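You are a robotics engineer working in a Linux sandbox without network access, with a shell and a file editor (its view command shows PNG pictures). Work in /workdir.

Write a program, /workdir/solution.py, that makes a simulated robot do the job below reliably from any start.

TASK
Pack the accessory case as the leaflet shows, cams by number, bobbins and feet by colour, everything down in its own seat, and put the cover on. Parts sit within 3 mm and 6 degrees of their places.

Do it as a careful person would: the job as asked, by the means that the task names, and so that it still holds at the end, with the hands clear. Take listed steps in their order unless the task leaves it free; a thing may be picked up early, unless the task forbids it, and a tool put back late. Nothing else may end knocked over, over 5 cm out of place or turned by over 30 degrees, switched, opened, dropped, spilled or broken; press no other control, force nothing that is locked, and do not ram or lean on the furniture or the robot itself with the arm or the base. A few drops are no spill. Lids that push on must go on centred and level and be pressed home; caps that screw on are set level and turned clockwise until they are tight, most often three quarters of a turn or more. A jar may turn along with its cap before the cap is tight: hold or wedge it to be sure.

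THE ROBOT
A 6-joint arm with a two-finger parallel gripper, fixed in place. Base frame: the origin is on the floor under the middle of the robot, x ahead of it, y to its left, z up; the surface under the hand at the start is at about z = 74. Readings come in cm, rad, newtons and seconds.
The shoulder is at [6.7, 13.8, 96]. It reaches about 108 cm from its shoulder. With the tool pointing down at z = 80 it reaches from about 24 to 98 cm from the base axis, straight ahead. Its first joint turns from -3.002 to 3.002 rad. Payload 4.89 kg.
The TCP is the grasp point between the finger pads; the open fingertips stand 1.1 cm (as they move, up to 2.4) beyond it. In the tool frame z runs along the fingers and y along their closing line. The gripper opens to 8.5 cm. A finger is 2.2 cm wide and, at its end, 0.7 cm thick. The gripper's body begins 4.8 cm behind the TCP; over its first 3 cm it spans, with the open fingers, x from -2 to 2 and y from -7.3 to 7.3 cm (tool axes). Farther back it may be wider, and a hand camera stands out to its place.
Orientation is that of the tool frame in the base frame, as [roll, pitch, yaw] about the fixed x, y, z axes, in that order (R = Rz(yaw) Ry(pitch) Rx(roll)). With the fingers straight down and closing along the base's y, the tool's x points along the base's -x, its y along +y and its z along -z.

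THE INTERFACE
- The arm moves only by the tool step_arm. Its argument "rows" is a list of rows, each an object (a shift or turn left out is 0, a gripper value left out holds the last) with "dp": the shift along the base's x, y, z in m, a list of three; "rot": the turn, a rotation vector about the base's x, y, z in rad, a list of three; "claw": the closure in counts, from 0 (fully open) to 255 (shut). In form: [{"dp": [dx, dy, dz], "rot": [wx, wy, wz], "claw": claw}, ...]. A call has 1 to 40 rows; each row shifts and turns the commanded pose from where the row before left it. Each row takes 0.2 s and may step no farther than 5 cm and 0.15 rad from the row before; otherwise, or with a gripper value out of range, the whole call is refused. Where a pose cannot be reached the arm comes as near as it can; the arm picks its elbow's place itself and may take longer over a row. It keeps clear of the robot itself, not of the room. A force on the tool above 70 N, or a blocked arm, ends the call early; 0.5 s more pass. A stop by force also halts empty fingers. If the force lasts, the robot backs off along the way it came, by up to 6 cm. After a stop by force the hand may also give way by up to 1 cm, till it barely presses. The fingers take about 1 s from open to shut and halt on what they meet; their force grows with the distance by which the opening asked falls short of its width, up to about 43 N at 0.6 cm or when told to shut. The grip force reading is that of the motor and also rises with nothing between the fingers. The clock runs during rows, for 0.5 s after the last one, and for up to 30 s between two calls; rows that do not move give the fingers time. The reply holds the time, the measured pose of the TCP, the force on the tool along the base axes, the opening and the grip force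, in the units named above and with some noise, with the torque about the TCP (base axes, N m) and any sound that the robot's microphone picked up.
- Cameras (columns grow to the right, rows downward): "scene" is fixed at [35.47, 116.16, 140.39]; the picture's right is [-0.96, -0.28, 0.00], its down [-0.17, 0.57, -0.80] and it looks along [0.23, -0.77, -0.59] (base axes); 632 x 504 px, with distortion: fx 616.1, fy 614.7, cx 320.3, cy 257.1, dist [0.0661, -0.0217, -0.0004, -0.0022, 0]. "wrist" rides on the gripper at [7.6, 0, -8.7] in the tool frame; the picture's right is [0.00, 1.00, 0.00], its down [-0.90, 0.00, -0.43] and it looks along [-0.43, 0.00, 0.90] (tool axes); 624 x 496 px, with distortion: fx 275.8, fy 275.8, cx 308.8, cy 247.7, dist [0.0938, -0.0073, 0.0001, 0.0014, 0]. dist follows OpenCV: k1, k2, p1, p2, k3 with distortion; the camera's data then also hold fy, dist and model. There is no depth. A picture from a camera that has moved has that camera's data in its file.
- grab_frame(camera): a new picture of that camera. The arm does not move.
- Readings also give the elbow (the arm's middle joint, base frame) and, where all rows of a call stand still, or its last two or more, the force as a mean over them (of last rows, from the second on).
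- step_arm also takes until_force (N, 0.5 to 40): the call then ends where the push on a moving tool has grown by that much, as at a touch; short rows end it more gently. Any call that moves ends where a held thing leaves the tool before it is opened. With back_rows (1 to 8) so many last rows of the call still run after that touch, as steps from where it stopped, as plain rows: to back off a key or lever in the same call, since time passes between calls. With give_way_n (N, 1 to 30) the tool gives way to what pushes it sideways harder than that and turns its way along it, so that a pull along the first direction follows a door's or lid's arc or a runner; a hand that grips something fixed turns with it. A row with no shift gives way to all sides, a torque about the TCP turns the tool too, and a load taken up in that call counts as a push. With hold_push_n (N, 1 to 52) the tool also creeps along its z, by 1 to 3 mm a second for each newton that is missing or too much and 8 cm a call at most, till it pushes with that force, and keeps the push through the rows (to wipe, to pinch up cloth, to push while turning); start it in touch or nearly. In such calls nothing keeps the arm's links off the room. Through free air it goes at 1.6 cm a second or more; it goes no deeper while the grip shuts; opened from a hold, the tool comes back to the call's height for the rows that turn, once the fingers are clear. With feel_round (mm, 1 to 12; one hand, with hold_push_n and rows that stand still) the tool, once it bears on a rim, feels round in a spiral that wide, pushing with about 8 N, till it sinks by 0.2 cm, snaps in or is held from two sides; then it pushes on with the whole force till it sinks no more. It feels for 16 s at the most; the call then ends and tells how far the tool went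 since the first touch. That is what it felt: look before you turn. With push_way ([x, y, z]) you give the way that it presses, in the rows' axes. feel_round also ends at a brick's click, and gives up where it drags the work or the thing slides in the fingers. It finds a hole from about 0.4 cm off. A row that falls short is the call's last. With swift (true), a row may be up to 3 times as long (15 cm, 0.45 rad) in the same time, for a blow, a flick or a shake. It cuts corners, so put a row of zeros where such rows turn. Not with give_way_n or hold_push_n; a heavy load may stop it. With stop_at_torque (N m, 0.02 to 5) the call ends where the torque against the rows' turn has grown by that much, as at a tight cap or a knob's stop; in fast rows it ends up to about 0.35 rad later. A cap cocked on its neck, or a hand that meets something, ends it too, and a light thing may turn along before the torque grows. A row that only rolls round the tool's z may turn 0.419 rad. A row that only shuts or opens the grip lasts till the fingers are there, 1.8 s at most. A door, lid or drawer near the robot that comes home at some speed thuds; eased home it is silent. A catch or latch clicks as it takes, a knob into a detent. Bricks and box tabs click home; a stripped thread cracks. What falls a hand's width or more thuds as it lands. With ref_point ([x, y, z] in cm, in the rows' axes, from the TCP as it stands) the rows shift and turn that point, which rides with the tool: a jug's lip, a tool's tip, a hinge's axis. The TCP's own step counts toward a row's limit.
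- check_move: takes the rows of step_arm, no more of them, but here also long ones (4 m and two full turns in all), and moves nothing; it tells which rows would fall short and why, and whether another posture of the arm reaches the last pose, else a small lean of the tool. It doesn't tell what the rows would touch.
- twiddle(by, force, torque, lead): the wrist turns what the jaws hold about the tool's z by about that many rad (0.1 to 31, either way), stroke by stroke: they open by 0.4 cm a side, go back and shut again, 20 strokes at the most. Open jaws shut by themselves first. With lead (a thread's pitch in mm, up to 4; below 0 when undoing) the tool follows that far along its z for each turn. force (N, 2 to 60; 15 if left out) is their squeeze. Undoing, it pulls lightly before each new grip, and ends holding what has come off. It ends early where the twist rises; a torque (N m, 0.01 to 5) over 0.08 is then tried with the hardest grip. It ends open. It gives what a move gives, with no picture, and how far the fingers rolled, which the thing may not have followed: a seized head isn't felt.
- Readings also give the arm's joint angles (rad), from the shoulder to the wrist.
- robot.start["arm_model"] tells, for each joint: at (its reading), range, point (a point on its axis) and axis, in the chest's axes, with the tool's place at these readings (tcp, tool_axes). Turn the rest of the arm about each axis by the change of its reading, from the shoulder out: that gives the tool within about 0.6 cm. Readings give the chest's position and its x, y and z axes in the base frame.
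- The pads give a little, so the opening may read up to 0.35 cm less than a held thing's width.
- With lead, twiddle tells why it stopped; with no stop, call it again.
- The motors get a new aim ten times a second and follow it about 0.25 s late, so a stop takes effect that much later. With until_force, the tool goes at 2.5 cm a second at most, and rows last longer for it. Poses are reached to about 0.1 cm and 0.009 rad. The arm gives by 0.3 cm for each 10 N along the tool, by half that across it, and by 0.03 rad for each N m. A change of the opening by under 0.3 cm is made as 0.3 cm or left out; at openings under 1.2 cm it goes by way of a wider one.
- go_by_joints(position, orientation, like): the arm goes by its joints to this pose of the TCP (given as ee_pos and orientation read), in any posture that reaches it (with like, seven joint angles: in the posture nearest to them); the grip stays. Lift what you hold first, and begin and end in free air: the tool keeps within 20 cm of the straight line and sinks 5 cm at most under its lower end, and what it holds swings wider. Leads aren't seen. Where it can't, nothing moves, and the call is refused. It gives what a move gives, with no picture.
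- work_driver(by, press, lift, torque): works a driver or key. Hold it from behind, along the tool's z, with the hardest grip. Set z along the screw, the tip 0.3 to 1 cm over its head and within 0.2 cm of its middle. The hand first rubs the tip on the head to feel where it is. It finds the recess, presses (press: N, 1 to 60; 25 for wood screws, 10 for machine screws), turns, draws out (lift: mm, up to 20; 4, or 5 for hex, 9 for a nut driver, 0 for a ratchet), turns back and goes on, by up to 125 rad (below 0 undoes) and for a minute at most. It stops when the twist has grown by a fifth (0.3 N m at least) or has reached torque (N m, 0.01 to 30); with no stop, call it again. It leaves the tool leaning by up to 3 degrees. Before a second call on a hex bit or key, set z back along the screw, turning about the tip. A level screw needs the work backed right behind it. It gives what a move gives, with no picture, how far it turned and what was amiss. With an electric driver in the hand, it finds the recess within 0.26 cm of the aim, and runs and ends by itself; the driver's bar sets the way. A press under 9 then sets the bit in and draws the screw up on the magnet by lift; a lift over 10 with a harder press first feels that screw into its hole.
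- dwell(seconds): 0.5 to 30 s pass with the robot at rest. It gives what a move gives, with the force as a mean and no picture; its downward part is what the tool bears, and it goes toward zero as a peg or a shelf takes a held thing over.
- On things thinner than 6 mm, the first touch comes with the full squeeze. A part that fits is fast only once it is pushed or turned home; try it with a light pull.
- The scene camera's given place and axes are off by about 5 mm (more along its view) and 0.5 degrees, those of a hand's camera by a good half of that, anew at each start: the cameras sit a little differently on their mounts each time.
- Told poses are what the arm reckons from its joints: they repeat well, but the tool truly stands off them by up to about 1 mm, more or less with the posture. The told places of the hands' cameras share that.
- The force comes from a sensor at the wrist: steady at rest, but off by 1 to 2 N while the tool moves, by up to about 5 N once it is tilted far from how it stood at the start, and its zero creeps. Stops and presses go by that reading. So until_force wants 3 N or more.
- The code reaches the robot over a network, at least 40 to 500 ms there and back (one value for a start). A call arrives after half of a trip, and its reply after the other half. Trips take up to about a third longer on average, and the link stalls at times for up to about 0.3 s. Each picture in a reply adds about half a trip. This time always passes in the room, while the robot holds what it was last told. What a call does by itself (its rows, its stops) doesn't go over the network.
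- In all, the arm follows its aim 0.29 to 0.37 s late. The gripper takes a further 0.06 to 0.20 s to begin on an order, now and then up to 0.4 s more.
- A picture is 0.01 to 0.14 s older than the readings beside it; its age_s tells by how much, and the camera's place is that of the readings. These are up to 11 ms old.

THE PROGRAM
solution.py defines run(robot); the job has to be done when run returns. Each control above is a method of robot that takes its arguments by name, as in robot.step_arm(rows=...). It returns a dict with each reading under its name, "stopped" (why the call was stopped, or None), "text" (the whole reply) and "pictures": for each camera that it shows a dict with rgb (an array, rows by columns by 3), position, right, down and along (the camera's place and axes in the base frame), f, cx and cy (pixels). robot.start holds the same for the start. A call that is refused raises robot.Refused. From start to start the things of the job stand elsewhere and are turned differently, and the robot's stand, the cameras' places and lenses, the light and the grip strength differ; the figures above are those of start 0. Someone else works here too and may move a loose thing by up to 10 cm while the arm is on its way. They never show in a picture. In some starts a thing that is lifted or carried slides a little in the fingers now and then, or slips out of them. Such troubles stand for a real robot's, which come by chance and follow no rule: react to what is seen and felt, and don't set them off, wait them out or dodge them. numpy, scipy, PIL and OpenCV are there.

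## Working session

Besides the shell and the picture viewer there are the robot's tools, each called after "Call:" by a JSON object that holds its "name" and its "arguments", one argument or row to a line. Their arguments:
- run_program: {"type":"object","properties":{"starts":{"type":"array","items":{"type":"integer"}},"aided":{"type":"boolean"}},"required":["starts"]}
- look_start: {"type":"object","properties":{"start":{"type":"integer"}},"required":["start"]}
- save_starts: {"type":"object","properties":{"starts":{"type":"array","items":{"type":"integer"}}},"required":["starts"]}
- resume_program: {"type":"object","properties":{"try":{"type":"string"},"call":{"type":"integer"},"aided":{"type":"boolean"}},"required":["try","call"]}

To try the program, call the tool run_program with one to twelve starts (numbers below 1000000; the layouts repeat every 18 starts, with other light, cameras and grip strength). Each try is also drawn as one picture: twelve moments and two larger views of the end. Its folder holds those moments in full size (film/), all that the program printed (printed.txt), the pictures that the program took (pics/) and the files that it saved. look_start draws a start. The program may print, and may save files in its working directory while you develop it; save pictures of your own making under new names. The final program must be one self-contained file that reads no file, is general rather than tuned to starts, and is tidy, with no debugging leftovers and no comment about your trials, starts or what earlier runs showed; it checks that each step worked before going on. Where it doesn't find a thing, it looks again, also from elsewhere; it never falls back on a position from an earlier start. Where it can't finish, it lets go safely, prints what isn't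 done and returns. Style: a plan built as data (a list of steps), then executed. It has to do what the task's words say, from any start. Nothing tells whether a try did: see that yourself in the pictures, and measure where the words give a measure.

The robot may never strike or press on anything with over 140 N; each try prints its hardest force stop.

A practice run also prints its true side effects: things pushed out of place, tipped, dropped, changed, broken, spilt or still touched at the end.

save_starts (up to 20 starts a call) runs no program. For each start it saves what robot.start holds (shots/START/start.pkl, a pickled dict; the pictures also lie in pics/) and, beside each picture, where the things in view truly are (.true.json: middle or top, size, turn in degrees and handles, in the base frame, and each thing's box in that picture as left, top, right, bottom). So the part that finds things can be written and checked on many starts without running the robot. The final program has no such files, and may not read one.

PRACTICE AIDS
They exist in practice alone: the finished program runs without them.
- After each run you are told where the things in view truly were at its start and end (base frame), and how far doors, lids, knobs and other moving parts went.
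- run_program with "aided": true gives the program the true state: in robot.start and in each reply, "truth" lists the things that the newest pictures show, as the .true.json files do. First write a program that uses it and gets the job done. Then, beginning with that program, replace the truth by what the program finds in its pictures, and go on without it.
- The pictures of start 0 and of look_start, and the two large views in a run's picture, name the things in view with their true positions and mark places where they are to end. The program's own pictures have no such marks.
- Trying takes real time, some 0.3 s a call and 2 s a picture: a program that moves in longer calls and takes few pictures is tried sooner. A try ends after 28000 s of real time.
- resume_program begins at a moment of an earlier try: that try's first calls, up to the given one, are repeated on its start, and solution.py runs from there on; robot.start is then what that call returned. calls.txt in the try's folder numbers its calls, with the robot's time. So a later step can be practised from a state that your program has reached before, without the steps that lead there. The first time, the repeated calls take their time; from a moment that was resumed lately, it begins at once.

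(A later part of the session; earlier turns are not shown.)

```bash
cd /workdir; cat src/p7_planner.py src/p8_scout.py
```

```text
# ------------------------------------------------------------------------------- choosing a grip

@dataclass
class Transfer:
    """One grip that takes a thing to a goal.

    approach: the tool's pose in the thing's frame before the fingers close, and opening their gap then.
    hold: the thing's pose in the tool frame once they have closed.
    goal: its pose at the end, in the frame of the thing named by onto.
    """
    grip: Grip
    approach: np.ndarray
    opening: float
    hold: np.ndarray
    goal: np.ndarray
    onto: str


def grasps(grip):
    """Tool poses in the thing's frame, in all directions about the closing line."""
    for y in circle(0, 0, 0, 1, 24, -np.pi / 24, 47 * np.pi / 24) if grip.axis is None else (grip.axis, -grip.axis):
        for k in range(24):
            z = turn(y * k * np.pi / 12) @ -Z
            yield pose(grip.point + z * (grip.depth - tip_reach(grip.width)), np.c_[np.cross(y, z), y, z])


def rough_grips(kind, T):
    """Grips across the thing as it lies, closing along all level directions."""
    centre, usual = kind.shape.centre_of_mass, kind.grips[0]
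    least = np.ptp(kind.shape.vertices, axis=0).min() - usual.squeeze
    for axis in circle(0, 0, 0, 1, 12, 0, np.pi) @ T[:3, :3]:
        offsets = kind.shape.skin - centre
        spans = offsets[abs(offsets @ np.cross(T[2, :3], axis)) < PAD_HALF + 0.3] @ axis
        width = float(np.ptp(spans))
        if width < OPEN_GAP - 1:
            yield Grip(centre + axis * (spans.min() + width / 2), axis, width, 0.6, width - least, True)


class Planner:
    """Chooses transfers. failed maps a thing's name to the approaches that did not work."""

    RELEASE = 0.55
    ALL_ROUND = np.arange(24) * np.pi / 12
    SHIFTS = np.array(sorted(corners((0, -0.3, 0.3, -0.6, 0.6, -0.9, 0.9), (0,), -np.arange(6) * 0.15), key=norm))
    SKEWS = [(0,), (0.26, -0.26, 0.52, -0.52, 0.78, -0.78)]

    def __init__(self, world):
        self.world, self.risks, self.failed = world, {}, defaultdict(list)

    def options(self, kind, T, grips, attitudes, most_lean):
        """(cost, grip, tool pose in the thing's frame, attitude at the end) for the grasps that suit both attitudes."""
        for number, grip in enumerate(grips):
            half = grip.width / 2 + 0.8
            shifts = self.SHIFTS[-self.SHIFTS[:, 2] < grip.depth]
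            tips = corners((-PAD_HALF, PAD_HALF), (-half, half), (tip_reach(grip.width),)) + shifts[:, None]
            for G in grasps(grip):
                if -T[2, :3] @ G[:3, 2] < np.cos(most_lean) or abs(T[2, :3] @ G[:3, 1]) > 0.6:
                    continue
                base = 0.3 * (grip.width if grip.rough else number) + 0.02 * norm(rotvec(inv(self.world.arm.aim) @ T @ G))
                base -= 0.1 * (kind.shape.middle - grip.point) @ G[:3, 0]
                base += sum(0.4 * np.exp(-(norm(rotvec(inv(G) @ old)) / 0.4) ** 2) for old in self.failed[kind.name])
                for extra, end in attitudes(G):
                    ups = np.array([T[2, :3], end[2, :3]])
                    leans, slants = np.arccos(np.clip(-ups @ G[:3, 2], -1, 1)), abs(ups @ G[:3, 1])
                    if leans.max() <= most_lean and slants.max() <= 0.6:
                        cost = base + extra + leans ** 2 @ (1, 1.5) + 3 * slants @ slants
                        clear = ((carry(G, tips) @ ups.T).min(1) > (kind.shape.vertices @ ups.T).min(0) + 0.12).all(1)
                        for shift in shifts[clear][:5]:
                            yield cost + 0.4 * shift @ shift, grip, G @ pose(shift), end

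    def risk(self, tool, gap, load=None, skip=()):
        """A cost for how near the hand comes to things, here and on its way down; infinite where it cannot come."""
        key = (tuple(tool.round(2).ravel()), gap, skip)
        if key not in self.risks:
            risk = 0
            for up, wanted in ((0, 0.25), (1.0, 0.65), (3.0, 0.65)):
                if risk < np.inf:
                    room = self.world.clearance(hand_shape(gap), shifted(tool, Z * up), skip, wanted)
                    risk += 0.4 * (1 - room / wanted) ** 2 if room > 0.12 else np.inf
            if risk < np.inf and any(self.world.reaches(T) is None for T in (self.world.raised(tool, gap, load), tool)):
                risk = np.inf
            self.risks[key] = risk
        return self.risks[key]

    def approach(self, T, grip, G, skews):
        """The risk, the approach and the opening that suit a grasp best; the pads undo a skew as they close."""
        best, point = (np.inf, None, None), carry(T, grip.point)
        for skew, room in itertools.product(skews, (1.4, 1.0, 0.65)):
            if best[0] > abs(skew) + 0.05:
                tool = pose(point, turn(Z * skew)) @ shifted(T @ G, -point)
                gap = min(OPEN_GAP, grip.width + room)
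                best = min(best, (abs(skew) + self.risk(tool, gap), inv(T) @ tool, gap), key=lambda item: item[0])
        return best

    def transfer(self, kind, options, places, onto, skews):
        """The best transfer among the options, or None. places(attitude) gives the costs and poses at the end."""
        T, best, least = self.world.pose(kind.name), None, np.inf
        for cost, grip, G, attitude in sorted(options, key=lambda item: item[0]):
            if cost >= least:
                break
            hold = inv(G)
            if hand_shape(grip.width + 0.3).distance(carry(hold, kind.shape.skin)).min() < 0.08:
                continue
            risk, approach, opening = self.approach(T, grip, G, skews)
            if cost + risk >= least or self.world.reaches(self.world.raised(T @ G, 0, (kind.shape, hold), 3)) is None:
                continue
            ends = [(extra + 0.02 * norm(rotvec(inv(T) @ end)), end) for extra, end in places(attitude)]
            for extra, end in sorted(ends, key=lambda item: item[0]):
                if cost + risk + extra >= least:
                    break
                total = cost + risk + extra + self.risk(end @ G, grip.width + self.RELEASE, (kind.shape, hold), (kind.name,))
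                if total < least:
                    best, least = Transfer(grip, approach, opening, hold, inv(self.world.pose(onto)) @ end, onto), total - 0.03
        return best

    def to_pose(self, kind, goal, onto, skews):
        """A transfer to a pose in the frame of the tray or the board."""
        ends = [(0, end) for end in kind.twins(self.world.pose(onto) @ goal)]
        options = self.options(kind, self.world.pose(kind.name), kind.grips, lambda G: ends, 0.6)
        return self.transfer(kind, options, lambda end: [(0, about_middle(kind, end, np.r_[0, 0, 0, Z * spin]))
                                                         for spin in (self.ALL_ROUND if kind.spins else [0])], onto, skews)

    def to_rest(self, kind, spots, rough, skews):
        """A transfer to a free spot of the board, where the thing stands upright or can be stood up the next time."""
        T, board = self.world.pose(kind.name), self.world.pose("board")

        def attitudes(G):
            for lean in np.arange(-6, 7) * 0.175:
                end = kind.grounded(turn(Y * lean) @ DOWN @ G[:3, :3].T)
                if rough:
                    yield 0, end
                elif kind.rights_itself(end):
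                    yield 1.5 * kind.tilt(end) ** 2, end
                elif kind.off_rest(end) < 0.2:
                    yield 3 + 2 * kind.tilt(end), end

        def places(attitude):
            for (number, spot), spin in itertools.product(enumerate(spots), self.ALL_ROUND):
                end = board @ pose(spot, turn(Z * spin)) @ attitude
                if rough or kind.rights_itself(attitude) or abs(end[2, 2]) > 0.99:
                    yield 0.05 * number, end
                elif kind.difference(T, end)[0] > 4 or kind.difference(T, end)[1] > 0.4:
                    top = unit(end[:3, 2] * (1, 1, 0))
                    leaning = turn(Z * np.arctan2(-top[1], -top[0])) @ turn(Y * -0.8) @ DOWN
                    yield 0.05 * number + self.risk(pose(carry(board, spot) + Z * 3.5, leaning), 3.0, None, (kind.name,)), end

        grips = list(rough_grips(kind, T)) if rough else kind.grips
        return self.transfer(kind, self.options(kind, T, grips, attitudes, 1.15), places, "board", skews)

    def first(self, ways):
        self.risks = {}
        for way, *arguments in ways:
            found = way(*arguments)
            if found:
                return found
        raise Trouble("no grip fits")

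    def plan(self, kind, spots, vague):
        """A part's next transfer: to its seat if it stands upright, else to a rest that is better than its own."""
        upright = kind.tilt(self.world.pose(kind.name)) < 0.1
        ways = [way for skews in self.SKEWS
                for way in [(self.to_pose, kind, kind.seat, "tray", skews)] * upright + [(self.to_rest, kind, spots, False, skews)]]
        rough = [(self.to_rest, kind, spots, True, self.SKEWS[0])]
        return self.first(rough + ways if vague else ways + rough)

    def plan_cover(self, goal, onto):
        return self.first([(self.to_pose, KINDS["cover"], goal, onto, skews) for skews in self.SKEWS])


# ------------------------------------------------------------------------------ looking and finding

class Scout:
    """Moves the camera about and keeps the world up to date.

    doubts maps each thing that has to be found anew to the place where it may be, or to None.
    vague names the parts that lie askew on the tray, where a pose is hard to make out.
    load is the (shape, pose in the tool frame) of what the fingers hold.
    """

    SURVEYS = [(0.0, 0.3, [(-13, -28), (-13, 0), (-13, 28), (8, 30), (8, 0), (8, -30)]),
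               (0.7, 0.45, [(10, -30), (14, -10), (8, 12), (5, 34), (-10, 36), (-24, 20), (-10, 8), (-24, -5),
                            (-12, -28)])]

    def __init__(self, robot):
        self.robot, self.arm = robot, Arm(robot)
        self.world = World(self.arm)
        self.finder = Finder(self.world)
        self.told_mount = self.mount = inv(self.arm.tool) @ View(robot.start["pictures"]["wrist"]).camera
        self.overview, self.doubts, self.vague, self.load = [], dict.fromkeys(KINDS), set(), None

    def look(self):
        view = View(self.robot.grab_frame(camera="wrist")["pictures"]["wrist"])
        view.attach(view.camera @ inv(self.told_mount), self.arm.gap, self.mount)
        self.arm.correct(view.tool)
        return view

    def travel(self, goal):
        self.arm.go(self.world.route(goal, self.arm.gap, self.load))

    def screens(self, view, *skip):
        """All that can hide a thing in a picture."""
        held = [] if self.load is None else [(self.load[0], view.tool @ self.load[1])]
        return self.world.others("board", *skip) + held

    def look_at(self, target, distance, directions, skip=()):
        """Pictures of a place from about these (azimuth, slope) directions, as far as the arm gets there."""
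        views = []
        for azimuth, slope in directions:
            for tool in itertools.islice(self.world.viewpoints(target, distance, azimuth, slope, self.mount, skip), 12):
                if all(norm((tool @ self.mount - view.camera)[:3, 3]) > 0.3 * distance for view in views):
                    try:
                        self.travel(tool)
                    except Trouble:
                        continue
                    if self.arm.gap < OPEN_GAP - 0.5:
                        self.arm.fingers(OPEN_GAP)
                    views.append(self.look())
                    break
        return views

    def look_at_tray(self, distance, directions):
        tray = self.world.pose("tray")
        return self.look_at(tray[:3, 3], distance, [(heading(tray) + aside, slope) for aside, slope in directions], KINDS)

    def survey(self, azimuth, slope, spots):
        board = self.world.pose("board")
        return [view for spot in spots
                for view in self.look_at(carry(board, (*spot, 0)), 32, [(heading(board) + azimuth, slope)], ["cover"])]

    def furnish(self, board):
        self.world.put("board", BOARD, board)
        for name, (shape, at) in FURNITURE.items():
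            self.world.put(name, shape, board @ pose((*at, -BOARD_HEIGHT)))

    def spot_tray(self):
        """Find the tray roughly, in the fixed camera's picture or else with the hand camera swung round."""
        views, home = [View(self.robot.start["pictures"]["scene"])], self.arm.aim
        for swing_by in (0.0, 0.5, 1.0, -0.5, None):
            score, tray = find_from_above(views, TRAY, TABLE + BOARD_HEIGHT + TRAY_HEIGHT, 0, "mat", home[:3, 3], 0.5,
                                          np.arange(0, 2 * np.pi, 0.1))
            if score > 0.5:
                self.world.put("tray", TRAY, tray)
                self.furnish(tray @ pose((0, 5.5, -TRAY_HEIGHT), turn(Z * np.pi / 2)))
                return
            if swing_by is not None:
                self.arm.move(pose(R=turn(Z * swing_by)) @ home, 3)
                views = [self.look()]
        raise Trouble("the tray is not to be seen")

    def find_board(self, views):
        tray, board = self.world.pose("tray"), self.world.pose("board")
        height = tray[2, 3] - TRAY_HEIGHT
        _, rough = find_from_above(views, BOARD, height, 0, "wood", tray[:3, 3], 1.0,
                                   heading(board) + np.arange(-0.3, 0.31, 0.03))
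        fits = [fit_big(BOARD, shifted(T, Z * (height - T[2, 3])), views, self.world.others("board", *FURNITURE))
                for T in (board, rough) if T is not None]
        self.furnish(max(fits, key=lambda fit: fit[1])[0])

    def find_cover(self, views):
        """Returns whether the pictures show the cover, flat on the board or else resting on something."""
        shape, board = KINDS["cover"].shape, self.world.pose("board")
        screens = [self.world.things[name] for name in FURNITURE]
        T, share = None, 0
        if views and "cover" in self.world.things and self.world.over_tray(self.world.pose("cover")[:3, 3], 6):
            T, share = self.finder.gauge(KINDS["cover"], views, self.world.pose("cover"))
        for lift in (0, 1.5, 3.5):
            _, rough = find_from_above(views, shape, board[2, 3] + lift, 6.6, "mat", board[:3, 3], 0.5,
                                       np.arange(0, np.pi, 0.05), screens)
            fit = (None, 0, 0) if rough is None else fit_big(shape, rough, views, screens, level=lift == 0)
            if fit[1] > share + 0.03:
                T, share, _ = fit
            if share > 0.55 and not self.world.over_tray(T[:3, 3], 6):
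                break
        if share > Finder.SEEN:
            self.world.put("cover", shape, T)
            self.doubts.pop("cover", None)
        return share > Finder.SEEN

    def watch_cover(self, view):
        """Doubt the cover's place if a picture that should show it does not, since the hand has to keep off it."""
        if "cover" in self.world.things:
            _, share, count = fit_big(*self.world.things["cover"], [view], self.screens(view, "cover"), near=True)
            if count > 80 and share < 0.25:
                self.doubts["cover"] = None

    def calibrate(self):
        """Look at the tray from all round, to find its exact place and the camera's true place on the hand."""
        for aside in (0.0, 0.3):
            views = self.look_at_tray(24, np.array([(0.1, 0.3), (0.8, 0.7), (1.57, 0.15), (2.3, 0.7), (3.1, 0.3)]) + (aside, 0))
            tray = self.world.pose("tray")
            _, tray = find_from_above(views, TRAY, tray[2, 3], 0, "mat", tray[:3, 3], 0.4,
                                      heading(tray) + np.arange(-0.6, 0.61, 0.03))
            if len(views) > 2 and tray is not None:
                sightings = [Sighting(view, TRAY, lambda x, view=view: (view.camera @ twist(x[6:]), tray @ twist(x)),
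                                      self.screens(view, "tray")) for view in views]
                x, share, _ = fit_edges(sightings, [1, 1, 0.5, FIXED, FIXED, 0.1] + [0.4] * 3 + [0.01] * 3,
                                        (12, 8, 6, 4, 3, 2, 2, 1.5))
                if share > 0.45:
                    self.mount = self.mount @ twist(x[6:])
                    self.world.put("tray", TRAY, tray @ twist(x))
                    return views
        raise Trouble("the tray's seats are not to be made out")

    def find_case(self):
        """Find the tray, the board and the cover."""
        self.spot_tray()
        views = self.survey(*self.SURVEYS[0])
        self.find_board(views)
        if not self.find_cover(views):
            self.seek(KINDS["cover"])
        close = self.calibrate()
        self.overview = views + close
        for view in self.overview:
            view.attach(view.tool, view.gap, self.mount)
        self.find_board(views)
        self.find_cover(self.overview)
        self.finder.set_balance(close)

    def find_parts(self):
        """Find the parts in the overview, the most distinct ones first; look closer where that leaves a doubt."""
        for name in SEARCH_ORDER:
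            kind = KINDS[name]
            T, score = self.finder.search(kind, self.overview)
            if score > Finder.LIKELY:
                self.world.put(name, kind.shape, T)
                self.doubts[name] = carry(T, kind.shape.middle)
            if score > Finder.SURE:
                del self.doubts[name]
        for name in SEARCH_ORDER:
            try:
                self.seek(KINDS[name])
            except Trouble as trouble:
                print(f"{name}: {trouble}")

    def in_seat(self, kind):
        """Whether a thing is known to be at its place, all the way down and the right way round."""
        return kind.name not in self.doubts and kind.sits(inv(self.world.pose("tray")) @ self.world.pose(kind.name))

    def doubt(self, kind):
        if kind.name in self.world.things:
            self.doubts[kind.name] = carry(self.world.pose(kind.name), kind.shape.middle)

    def confirm(self, kind, views):
        """Whether the pictures show a part, which should be in its seat, down in it. If not, it is doubted."""
        tray = self.world.pose("tray")
        if not views or kind.name not in self.world.things or not kind.sits(inv(tray) @ self.world.pose(kind.name)):
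            return False
        T = self.finder.verify(kind, views, self.world.pose(kind.name))
        if T is None or not kind.sits(inv(tray) @ T):
            self.doubt(kind)
            return False
        self.doubts.pop(kind.name, None)
        return True

    def inspect(self, kind, point):
        """Look closely at a place from two sides. Returns whether the thing is there."""
        outward = np.arctan2(point[1], point[0])
        views = self.look_at(point, 22, [(outward - 0.9, 0.5), (outward + 0.9, 0.5)], [kind.name])
        if self.confirm(kind, views):
            return True
        T, score = self.finder.search(kind, views, point)
        former = [self.world.pose(kind.name)] if kind.name in self.world.things else []
        others = [self.finder.refine(kind, views, P, True) for P in former + [self.world.pose("tray") @ kind.seat]
                  if views and norm(P[:3, 3] - point) < 4]
        if max([score] + [better for _, better in others]) < Finder.SURE + 0.1 and len(views) > 1:
            others.append(self.finder.search(kind, views, point, True))
        T, score = max([(T, 1.12 * score)] + others, key=lambda item: item[1])
        on_tray = score > 0 and len(views) > 1 and self.world.over_tray(T[:3, 3], 0)
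        if on_tray:
            T, score = self.finder.polish(kind, views, T, score)
        if score <= Finder.FAIR:
            return False
        self.vague.discard(kind.name)
        if on_tray and kind.off_rest(T) > 0.15 and score < Finder.SURE:
            self.vague.add(kind.name)
        self.world.put(kind.name, kind.shape, T)
        del self.doubts[kind.name]
        return True

    def outlooks(self, hint):
        """Sets of new pictures: about the hint, then of the whole bench."""
        if hint is not None:
            outward = np.arctan2(hint[1], hint[0])
            yield self.look_at(hint, 32, [(outward + 1.0, 0.35), (outward - 1.0, 0.35)], ["cover"])
        for survey in self.SURVEYS:
            yield self.survey(*survey)

    def seek(self, kind):
        """Find a thing if its place is in doubt."""
        if kind.name not in self.doubts:
            return
        hint = self.doubts[kind.name]
        if kind.name == "cover":
            found = any(self.find_cover(views) for views in self.outlooks(hint))
        else:
            found = hint is not None and self.inspect(kind, hint) or any(
                self.inspect(kind, point) for views in self.outlooks(hint) for point in self.finder.leads(kind, views))
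        if not found:
            raise Trouble("it is not to be found")

    def follow_tray(self, views, unless_within=0.0):
        """Fit the tray anew, since it is loose; if it has gone from its place, look for it from higher up."""
        old = self.world.pose("tray")
        T, share, count = fit_big(TRAY, old, views, self.screens(views[0], "tray") if views else [], near=True)
        for _ in range(2):
            if share < Finder.SEEN or count < 100:
                self.arm.move(shifted(self.arm.aim, Z * 7), 2.5)
                view = self.look()
                screens = self.screens(view, "tray", *PARTS)
                _, rough = find_from_above([view], TRAY, old[2, 3], 0, "mat", old[:3, 3], 0.4,
                                           np.arange(0, 2 * np.pi, 0.05), screens)
                T, share, count = fit_big(TRAY, old if rough is None else rough, [view], screens)
        if share < Finder.SEEN or count < 100:
            raise Trouble("the tray is not to be seen")
        if abs(carry(T, TRAY.vertices) - carry(old, TRAY.vertices)).max() > unless_within:
            self.world.move_tray(T)

    def free_spots(self, kind):
        """A few bare places on the board, in its frame, that are easy to reach and not far from the thing."""
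        board, spots = self.world.pose("board"), []
        probe = turned((0.3, 4.5, 6, 4.5, None))
        disc = np.vstack([circle(0, 0, 0, r, 16) for r in (0.7, 1.8, 3.0)])
        thing = self.world.pose(kind.name)[:3, 3] if self.load is None else self.arm.tool[:3, 3]

        def effort(spot):
            point = carry(board, spot)
            return 0.25 * norm(point - thing) + abs(norm(point[:2]) - 68)

        for spot in sorted(corners(np.arange(-11, 10, 2), np.arange(-35, 36, 2), (0,)), key=effort):
            T = board @ pose(spot)
            if (all(norm(spot - other) > 9 for other in spots) and self.world.clearance(probe, T, (kind.name,), 0.2) > 0
                    and self.finder.is_bare(self.overview, carry(T, disc))):
                spots.append(spot)
                if len(spots) == 5:
                    break
        return spots
```

```bash
cd /workdir; cat src/p9_packer.py tail_z.py tail_log.py tail_d.py tail_a.py
```

```text
# ------------------------------------------------------------------------------------- the packer

def gripped(kind, tool, T, hold):
    """The pose that a thing at T takes when the pads have centred it and turned its faces to theirs."""
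    relative = inv(tool) @ T
    middle = carry(relative, kind.shape.middle)
    middle[1] = carry(hold, kind.shape.middle)[1]
    R = turn(Y * rotvec(relative[:3, :3] @ hold[:3, :3].T)[1]) @ hold[:3, :3]
    return tool @ pose(middle - R @ kind.shape.middle, R)


def next_offset(misses, spread):
    """The sideways offset that most likely finds a narrow opening, given those at which a thing stood on its rim."""
    grid = corners(*[np.linspace(-3, 3, 25) * spread] * 2, (0,))
    chance = np.exp(-norm(grid) / spread)
    for miss in misses:
        chance *= 1 - 0.85 * np.exp(-(abs(grid - miss)[:, :2].max(1) / spread) ** 4)
    return grid[(np.exp(-(abs(grid[:, None] - grid).max(-1) / spread) ** 4) @ chance).argmax()]


class Packer(Scout):
    """Does the steps of the plan. cover_place is where the cover stood, in the board's frame."""

    TRIES = 10
    PRESS = 22

    def __init__(self, robot):
        super().__init__(robot)
        self.planner = Planner(self.world)
        self.home, self.cover_place = self.arm.aim, None

    def rise(self):
        self.arm.move(self.world.hover(self.arm.aim, self.arm.gap, self.load), 1.5)

    def holds(self, grip):
        return self.arm.gap > max(0, grip.width - grip.squeeze) + 0.15

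    def hover_over(self, kind, transfer):
        """Bring the open hand over a thing. Returns the thing's pose as a picture from there shows it."""
        T = self.world.pose(kind.name)
        self.arm.fingers(transfer.opening)
        self.travel(self.world.hover(T @ transfer.approach, transfer.opening))
        view = self.look()
        self.watch_cover(view)
        if transfer.grip.rough:
            return T
        seen, share = self.finder.track(kind, [view], T)
        apart, angle = kind.difference(seen, T)
        if share < Finder.SEEN or apart > 0.6 or angle > 0.25:
            raise Trouble("it is not where it was")
        self.world.put(kind.name, kind.shape, seen)
        return seen

    def grasp(self, kind, transfer, T):
        """Close the fingers on the thing at T. Returns its pose in the tool frame, as a picture shows it."""
        grip, tool = transfer.grip, T @ transfer.approach
        self.arm.move(shifted(tool, Z * (self.arm.aim - tool)[2, 3]))
        self.arm.feel(tool, 6)
        if self.arm.tool[2, 3] - tool[2, 3] > (0.7 if grip.rough else 0.3):
            raise Trouble("the hand met something on its way down")
        self.arm.fingers(grip.width - grip.squeeze)
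        hold, got = transfer.hold, self.holds(grip)
        if got and not grip.rough:
            view = self.look()
            held, share = self.finder.track(kind, [view], gripped(kind, view.tool, tool @ hold, hold),
                                            (4, 3, 2, 1.5), FIXED)
            hold, got = inv(view.tool) @ held, share > Finder.LIKELY and abs(self.arm.gap - grip.width + 0.15) < 0.4
        if not got:
            self.arm.fingers(transfer.opening)
            raise Trouble("the fingers did not get it")
        return hold

    def pick(self, kind, transfer):
        T = self.hover_over(kind, transfer)
        self.load = (kind.shape, self.grasp(kind, transfer, T))
        self.world.drop(kind.name)
        if kind.stand and abs(T[2, 3] - self.world.pose("board")[2, 3] - kind.stand) < 0.1 and T[2, 2] > 0.99:
            self.world.put(f"{kind.name}'s stand", STAND, T)
        self.arm.feel(shifted(self.arm.aim, Z * 1.0), 12)
        if not self.holds(transfer.grip):
            raise Trouble("the fingers did not keep it")

    def follow_load(self, kind, grip, view):
        """Check in a picture that the thing is still held, and note how it has slid. Returns whether it has."""
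        hold = self.load[1]
        pivot, down = carry(hold, grip.point), -view.tool[2, :3]

        def slid(x):
            return pose(pivot + x[0] * X + x[1] * Y + x[2] * down, turn(x[3:])) @ shifted(hold, -pivot)

        def best_fit(spread, reaches, tilts):
            fits = [fit_edges([sighting], spread, reaches, (0, 0, drop, 0, tilt, 0))
                    for drop in (0, 0.3, 0.6, 0.9) for tilt in tilts]
            return max(fits, key=lambda fit: fit[1] - 0.05 * norm(fit[0]))[:2]

        sighting = Sighting(view, kind.shape, lambda x: (view.camera, view.tool @ slid(x)))
        if kind.name == "cover":
            x, share = best_fit([0.3, 0.2, 0.4, 0.02, 0.15, 0.02], (8, 6, 4, 3, 2, 1.5), (0, 0.15, -0.15))
        else:
            x = np.zeros(6)
            _, share, count = fit_edges([sighting], [0.03, 0.03] + [FIXED] * 4, (2, 1.5))
            for give, tilts, gain in ((FIXED, (0,), 0.08), (0.2, (0, 0.15, -0.15), 0.12 if count > 70 else 0.25)):
                moved, better = best_fit([0.03, 0.03, 0.5, FIXED, give, FIXED], (4, 3, 2, 1.5), tilts)
                if better > share + gain and (moved[2] > 0.15 or abs(moved[4]) > 0.075):
                    x, share = moved, better
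        if share < 0.25 or not self.holds(grip):
            raise Trouble("it has slipped in the fingers")
        self.load = (kind.shape, slid(x))
        return x.any()

    def lower(self, kind, tool):
        """Lower the held thing by touch till the tool has this pose. Returns how far above that it stopped."""
        above = shifted(tool, Z * (kind.entry + 0.35))
        self.arm.move(shifted(tool, Z * max(kind.entry + 0.35, (self.arm.aim - tool)[2, 3])))
        if not self.arm.feel(above, 6):
            self.arm.settle(above)
            force, stride = (4.5, 0.07) if kind.entry < 0.5 else (7, 0.15)
            self.arm.feel(shifted(self.arm.aim, -Z * (kind.entry + 0.6)), force, stride)
        return self.arm.tool[2, 3] - tool[2, 3]

    def probe(self, kind, goal, misses):
        """Lower the held thing to its goal. If it comes to stand on a rim, note where, and lift it off again.

        Returns how far above the goal it stopped, and whether that is inside the seat.
        """
        offset = next_offset(misses, 0.07 if kind.entry < 0.5 else 0.11)
        short = self.lower(kind, shifted(goal @ inv(self.load[1]), offset))
        inside = short < np.clip(kind.entry - 0.5, 0.2, 1.0)
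        if not inside:
            misses.append(carry(self.arm.tool @ self.load[1], kind.shape.middle) - carry(goal, kind.shape.middle))
            self.arm.move(shifted(self.arm.aim, Z * max(0.5, kind.entry + 0.7 - short)), 0.4)
        return short, inside

    def release(self, kind, grip, T, rooms=()):
        """Let go of the thing, which should now be at T, by the first of the rooms that the hand has, and rise."""
        width = self.arm.gap + 0.2 if grip.rough else max(grip.width, self.arm.gap)
        free = [room for room in rooms if self.world.clearance(hand_shape(width + room), self.arm.tool) > 0.1]
        self.arm.fingers(width + (free + [Planner.RELEASE])[0])
        self.load = None
        self.world.put(kind.name, kind.shape, T)
        self.doubt(kind)
        self.arm.feel(shifted(self.arm.aim, Z * 1.5), 12)
        self.rise()

    def insert(self, kind, transfer):
        """Put the held part into its seat."""
        goal, has_slid, misses = self.world.pose("tray") @ transfer.goal, False, []
        for _ in range(14):
            if norm((goal @ inv(self.load[1]) - self.arm.aim)[:2, 3]) > 1.5:
                self.travel(self.world.hover(goal @ inv(self.load[1]), self.arm.gap, self.load))
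            view = self.look()
            if self.follow_load(kind, transfer.grip, view):
                has_slid, misses = True, []
            self.follow_tray([view], unless_within=0.12 if misses else 0)
            goal = self.world.pose("tray") @ transfer.goal
            if norm((goal @ inv(self.load[1]) - self.arm.aim)[:2, 3]) <= 1.5:
                short, inside = self.probe(kind, goal, misses)
                if inside:
                    break
        else:
            raise Trouble("it does not go into its seat")
        self.release(kind, transfer.grip, goal)
        view = self.look()
        self.watch_cover(view)
        self.follow_tray([view])
        if short < 0.13 and not has_slid:
            self.confirm(kind, [view])

    def cap(self, kind, transfer):
        """Put the held cover on and press it home."""
        goal, misses = self.world.pose("tray") @ transfer.goal, []
        self.travel(self.world.hover(goal @ inv(self.load[1]), self.arm.gap, self.load))
        for _ in range(8):
            self.follow_load(kind, transfer.grip, self.look())
            short, inside = self.probe(kind, goal, misses)
            if inside:
                self.arm.feel(shifted(self.arm.aim, -Z * 1.3), self.PRESS, 0.12)
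                return self.release(kind, transfer.grip, goal)
            if short > kind.entry + 1.0:
                break
        raise Trouble("it does not go onto the tray")

    def set_down(self, kind, grip, goal):
        """Lower the held thing by touch to a pose on the board."""
        self.travel(self.world.hover(goal @ inv(self.load[1]), self.arm.gap, self.load))
        self.arm.feel(shifted(goal @ inv(self.load[1]), -Z * 0.4), 4)
        self.release(kind, grip, goal, (3.0, 2.0, 1.2))

    def recover(self, kind, grip, origin):
        """After a trouble: set down what is still held, take the hand up, and doubt where the thing is."""
        self.doubt(kind)
        if self.load is not None:
            board, back = self.world.pose("board"), (origin - self.arm.tool[:3, 3])[:2]
            self.doubts[kind.name] = np.r_[self.arm.tool[:2, 3] + unit(back) * min(6, norm(back)), board[2, 3] + 1]
            self.arm.call([{}])
            if self.holds(grip):
                resting = kind.grounded((inv(board) @ self.arm.aim @ self.load[1])[:3, :3])
                for goal in ([self.cover_place] if kind.name == "cover" else
                             [shifted(resting, spot) for spot in self.free_spots(kind)]):
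                    if self.load is not None and self.holds(grip):
                        with contextlib.suppress(Trouble):
                            self.set_down(kind, grip, board @ goal)
            if self.load is not None and self.holds(grip):
                self.arm.feel(shifted(self.arm.aim, Z * (board[2, 3] - BOARD_HEIGHT - self.arm.aim[2, 3])), 4)
                self.release(kind, grip, self.arm.tool @ self.load[1])
            self.load = None
        self.rise()

    def bring(self, kind, transfer):
        """Do one transfer, and find where the thing has ended. Returns whether the fingers got hold of it."""
        origin, got = self.world.pose(kind.name)[:3, 3], False
        try:
            self.pick(kind, transfer)
            got = True
            if transfer.onto == "board":
                self.set_down(kind, transfer.grip, self.world.pose("board") @ transfer.goal)
            elif kind.name == "cover":
                self.cap(kind, transfer)
            else:
                self.insert(kind, transfer)
        except Trouble as trouble:
            print(f"{kind.name}: {trouble}")
            self.planner.failed[kind.name].append(transfer.approach)
            self.recover(kind, transfer.grip, origin)
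        self.seek(kind)
        return got

    def pack(self, name):
        """Bring one part to its seat, in as many goes as it takes."""
        kind, misses = KINDS[name], 0
        self.seek(kind)
        for _ in range(self.TRIES):
            if not self.in_seat(kind):
                self.seek(KINDS["cover"])
                transfer = self.planner.plan(kind, self.free_spots(kind), name in self.vague or misses % 3 == 2)
                misses = 0 if self.bring(kind, transfer) else misses + 1
        if not self.in_seat(kind):
            raise Trouble("it would not go to its seat")

    def check_parts(self):
        """Look at the packed tray from three sides, and pack anew what is not down in its seat."""
        for rounds_left in (2, 1, 0):
            views = self.look_at_tray(22, [(0.6, 0.5), (2.5, 0.5), (1.57, 0.1)])
            self.follow_tray(views)
            missing = [name for name in PARTS if not self.confirm(KINDS[name], views)]
            if not missing:
                return
            for name in missing * (rounds_left > 0):
                with contextlib.suppress(Trouble):
                    self.pack(name)
        raise Trouble("not in its seat: " + ", ".join(missing))

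    def close(self):
        """Put the cover on; after a failed go, put it aside and check the parts again."""
        cover = KINDS["cover"]
        self.seek(cover)
        self.cover_place = inv(self.world.pose("board")) @ self.world.pose("cover")
        for go in range(self.TRIES):
            if self.world.over_tray(self.world.pose("cover")[:3, 3], 6):
                self.bring(cover, self.planner.plan_cover(self.cover_place, "board"))
            else:
                if go > 0:
                    self.check_parts()
                self.bring(cover, self.planner.plan_cover(cover.seat, "tray"))
            if self.in_seat(cover):
                return
        raise Trouble("it would not go on")

    def withdraw(self):
        """Take the hand back up to where it began."""
        self.travel(self.home)


# --------------------------------------------------------------------------------------- the plan

@dataclass
class Step:
    """needs: the title of an earlier step that must have worked."""
    title: str
    action: callable
    arguments: tuple = ()
    needs: str = None


PLAN = [
    Step("find the case", Packer.find_case),
    Step("find the parts", Packer.find_parts, needs="find the case"),
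    *[Step(f"pack the {name}", Packer.pack, (name,), needs="find the parts") for name in PARTS],
    Step("check the parts", Packer.check_parts, needs="find the parts"),
    Step("put the cover on", Packer.close, needs="check the parts"),
    Step("take the hand away", Packer.withdraw, needs="find the case"),
]


def run(robot):
    packer, done = Packer(robot), {None}
    for step in PLAN:
        try:
            if step.needs in done:
                step.action(packer, *step.arguments)
                done.add(step.title)
        except Trouble as trouble:
            print(f"Could not {step.title}: {trouble}")
    left = [name for name, kind in KINDS.items() if not packer.in_seat(kind)]
    print("Not done: " + ", ".join(left) if left else "The case is packed and its cover is on.")


# DEV
import pickle, time, traceback
np.set_printoptions(precision=2, suppress=True, linewidth=200)
LOG, CALLS = [], []
_print, OUT = print, []
def print(*a):
    OUT.append(' '.join(map(str, a)))
    if OUT[-1][:1] not in ' #': _print(OUT[-1][-900:])
class Spy:
    def __init__(s, robot):
        s.r = robot; s.start = robot.start; s.Refused = robot.Refused; s.n = 0; s.pics = 0; s.t = 0; s.truth = []
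    def __getattr__(s, name):
        f = getattr(s.r, name)
        def g(**kw):
            r = f(**kw); s.n += 1
            if name == 'grab_frame': s.pics += 1; s.truth = r.get('truth') or []; return r
            s.t = r['time']
            m = ' '.join(map(str, ('      call', s.n, len(kw.get('rows', ())), {k: v for k, v in kw.items() if k != 'rows'}, 't%.0f' % r['time'], np.array(r['ee_pos']), 'F', np.array(r['contact_force']), 'M', np.array(r['wrist_torque']), 'gap', r['finger_gap'], r['gripper_force'], r['stopped'], r.get('sound', ''))))
            CALLS.append(m)
            if r.get('stopped') and 'until_force' not in kw or r.get('sound'): print(m)
            return r
        return g
def trace(cls, name, show):
    f = getattr(cls, name)
    def g(self, *a, **k):
        t = time.process_time(); r = f(self, *a, **k); m = show(self, a, r)
        if m: print('   ', name, m, '[%d %.1fs]' % (SPY.n, time.process_time() - t))
        return r
    setattr(cls, name, g)
def before(cls, name, show):
    f = getattr(cls, name)
    def g(self, *a, **k):
        print(show(self, a)); return f(self, *a, **k)
    setattr(cls, name, g)
def ps(k, T): return '%s yaw %.1f tilt %.0f' % (carry(T, k.shape.middle), np.degrees(heading(T)), np.degrees(np.arccos(np.clip(T[2, 2], -1, 1))))
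_look = Scout.look
def look(self):
    v = _look(self)
    LOG.append(dict(n=SPY.n, tool=v.tool, gap=v.gap, mount=self.mount, load=None if self.load is None else self.load[1], things={k: T for k, (_, T) in self.world.things.items()}, balance=self.finder.balance, doubts=dict(self.doubts), truth=SPY.truth))
    return v
Scout.look = look
for _n in ('pack', 'check_parts', 'close'): before(Packer, _n, lambda s, a, _n=_n: '# %s %s t%.0f [%d]' % (_n, ' '.join(a), SPY.t, SPY.n))
trace(Finder, 'search', lambda s, a, r: '%s %.2f %s %s' % (a[0].name, r[1], '' if r[0] is None else ps(a[0], r[0]), 'anyhow' if len(a) > 3 else ''))
trace(Finder, 'track', lambda s, a, r: '%s %.2f moved %s %.1f' % (a[0].name, r[1], (r[0] - a[2])[:2, 3], np.degrees(rotvec(inv(a[2]) @ r[0])[2])))
trace(Finder, 'gauge', lambda s, a, r: '%s %.2f off %s %s' % (a[0].name, r[1], (inv(s.world.pose('tray')) @ r[0] - a[0].seat)[:3, 3], np.degrees(rotvec(inv(s.world.pose('tray')) @ r[0]))))
trace(Scout, 'confirm', lambda s, a, r: (len(a[1]) == 1 or not r) and a[0].name in s.world.things and s.world.over_tray(s.world.pose(a[0].name)[:3, 3], 0) and '%s %s' % (a[0].name, r))
trace(Finder, 'shows_through', lambda s, a, r: '%.2f' % r)
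TRUE = {'grey foot': 'zigzag foot', 'brass foot': 'roller foot', 'white foot': 'glide foot', 'brush': 'race brush', 'reel': 'waxed thread reel', 'oiler': 'oiler', 'needle tube': 'needle tube', 'cover': 'accessory case cover'}
def truly(name, near):
    label = TRUE.get(name, 'stitch cam' if 'cam' in name else 'wound bobbin')
    found = sorted([t for e in LOG[-2:] for t in e['truth'] if t['name'] == label], key=lambda t: norm(np.array(t['centre']) - near))
    return '' if not found else ' TRUE %s y%.0f t%.0f' % (found[0]['centre'], found[0]['yaw'], found[0]['tilt'])
trace(Scout, 'inspect', lambda s, a, r: '%s %s %s%s%s' % (a[0].name, a[1], r and ps(a[0], s.world.pose(a[0].name)), ' VAGUE' * (a[0].name in s.vague), truly(a[0].name, s.world.pose(a[0].name)[:3, 3] if r else a[1])))
def _checked(s, a, r):
    return ' | '.join(n[:3] + n[-1] + truly(n, s.world.pose('tray')[:3, 3] + s.world.pose('tray')[:3, :3] @ KINDS[n].seat[:3, 3])[5:] for n in PARTS)
trace(Packer, 'check_parts', _checked)
trace(Scout, 'find_cover', lambda s, a, r: '%s' % (r and ps(KINDS['cover'], s.world.pose('cover'))))
for _n in ('plan', 'plan_cover'): trace(Planner, _n, lambda s, a, r: '%s onto %s%s open %.2f w %.1f grip %s lean %.0f/%.0f skew %.0f' % (getattr(a[0], 'name', 'cover'), r.onto, ' ROUGH' * r.grip.rough, r.opening, r.grip.width, carry(r.hold, r.grip.point), *[np.degrees(angle_between((P @ inv(r.hold))[:3, 2], -Z)) for P in (s.world.pose(getattr(a[0], 'name', 'cover')), s.world.pose(r.onto) @ r.goal)], np.degrees(norm(rotvec(r.approach @ r.hold)))))
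trace(Arm, 'feel', lambda s, a, r: r and 'stop %.2f short, F %s M %s' % ((s.tool - a[0])[2, 3], np.array(s.reading['contact_force']), np.array(s.reading['wrist_torque'])))
trace(Packer, 'lower', lambda s, a, r: 'short %.2f miss %s F %s' % (r, (s.arm.tool - a[1])[:2, 3], np.array(s.arm.reading['contact_force'])))
trace(Arm, 'fingers', lambda s, a, r: s.reading['gripper_force'] > 5 and 'asked %.2f gap %.2f force %.0f F %s' % (a[0], s.gap, s.reading['gripper_force'], np.array(s.reading['contact_force'])))
_fit, FITS = fit_edges, []
def fit_edges(sightings, spread, reaches, x=None):
    r = _fit(sightings, spread, reaches, x); FITS.append(r); del FITS[:-17]
    if len(spread) == 12: print('    calibration', r[0], '%.2f' % r[1])
    return r
def _held(s, a, r):
    if a[0].name == 'cover':
        x, share, n = max(FITS[-12:], key=lambda fit: fit[1] - 0.05 * norm(fit[0])); return '%.2f n%d %s' % (share, n, x.round(3))
    d, f = [max(F, key=lambda fit: fit[1] - 0.05 * norm(fit[0])) for F in (FITS[1:5], FITS[5:])]
    return '%s still %.2f n%d drop %.2f (%.2f) free %.2f %s' % ('SLID' if r else '', FITS[0][1], FITS[0][2], d[1], d[0][2], f[1], f[0][[2, 4]].round(3))
trace(Packer, 'follow_load', _held)
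_big = fit_big
def fit_big(shape, T, views, others, **k):
    r = _big(shape, T, views, others, **k)
    if shape is TRAY or not k.get('near') or r[2] > 80 and r[1] < .4:
        print('    big', 'tray' if shape is TRAY else 'board' if shape is BOARD else 'cover', '%.2f n%d moved %s %.2f [%d]' % (r[1], r[2], (r[0] - T)[:3, 3], np.degrees(rotvec(inv(T) @ r[0])[2]), SPY.n))
    return r
def spied(robot, job):
    global SPY
    SPY = Spy(robot)
    try: job(SPY)
    except Exception: print(traceback.format_exc())
    finally:
        pickle.dump(LOG, open('log.pkl', 'wb')); print('calls', SPY.n, 'pics', SPY.pics, 'cpu %.0f' % time.process_time())
        open('trace.txt', 'w').write('\n'.join(OUT) + '\n'); open('steps.txt', 'w').write('\n'.join(CALLS) + '\n')


# DEV: lets parts fall on purpose, to practise finding and taking them again
DROP = dict(left=None)
def _truth(robot):
    return getattr(robot, 'last_truth', None)
_insert, _follow = Packer.insert, Arm.follow
RNG = None
def insert(self, kind, transfer):
    global RNG
    if RNG is None: RNG = np.random.default_rng(int(self.home[0, 3] * 1000) + SEED)
    if kind.name not in DROP and kind.name in FALLS:
        DROP[kind.name] = True
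        DROP['left'] = (kind, RNG.uniform(*WHERE), transfer.grip)
    _insert(self, kind, transfer)
def follow(self, poses, **guards):
    if DROP['left'] is None or guards or len(poses) < 4: return _follow(self, poses, **guards)
    kind, share, grip = DROP['left']; DROP['left'] = None
    start = self.aim[:2, 3]; way = [norm(T[:2, 3] - start) for T in poses]
    k = min(int(np.searchsorted(way, share * way[-1])), len(poses) - 1)
    rows = []
    for i, T in enumerate(poses[:k + 3]):
        rows.append({"dp": ((T[:3, 3] - self.aim[:3, 3]) / 100).tolist(), "rot": rotvec(T[:3, :3] @ self.aim[:3, :3].T).tolist()}); self.aim = T
        if i == k: rows[-1]['claw'] = int(255 * max(0, 1 - (grip.width + 1.0) / OPEN_GAP))
    for i in range(0, len(rows), 40): self.call(rows[i:i + 40])
    self.fingers(grip.width - grip.squeeze); self.aim = self.tool
    print('    DROPPED', kind.name, 'at', poses[k][:3, 3], '[%d]' % SPY.n)
    return 'the held thing left the tool'
Packer.insert, Arm.follow = insert, follow
_pack = Packer.pack
def pack(self, name):
    t = SPY.t
    try: _pack(self, name)
    finally: print('    took', name, '%.0f s' % (SPY.t - t))
Packer.pack = pack
for _s in PLAN:
    if _s.action.__name__ in ('g', 'pack') and _s.arguments: _s.action = pack
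SEED, WHERE, FALLS = 1, (0.85, 1.0), PARTS
_run = run
def run(robot): spied(robot, _run)
```

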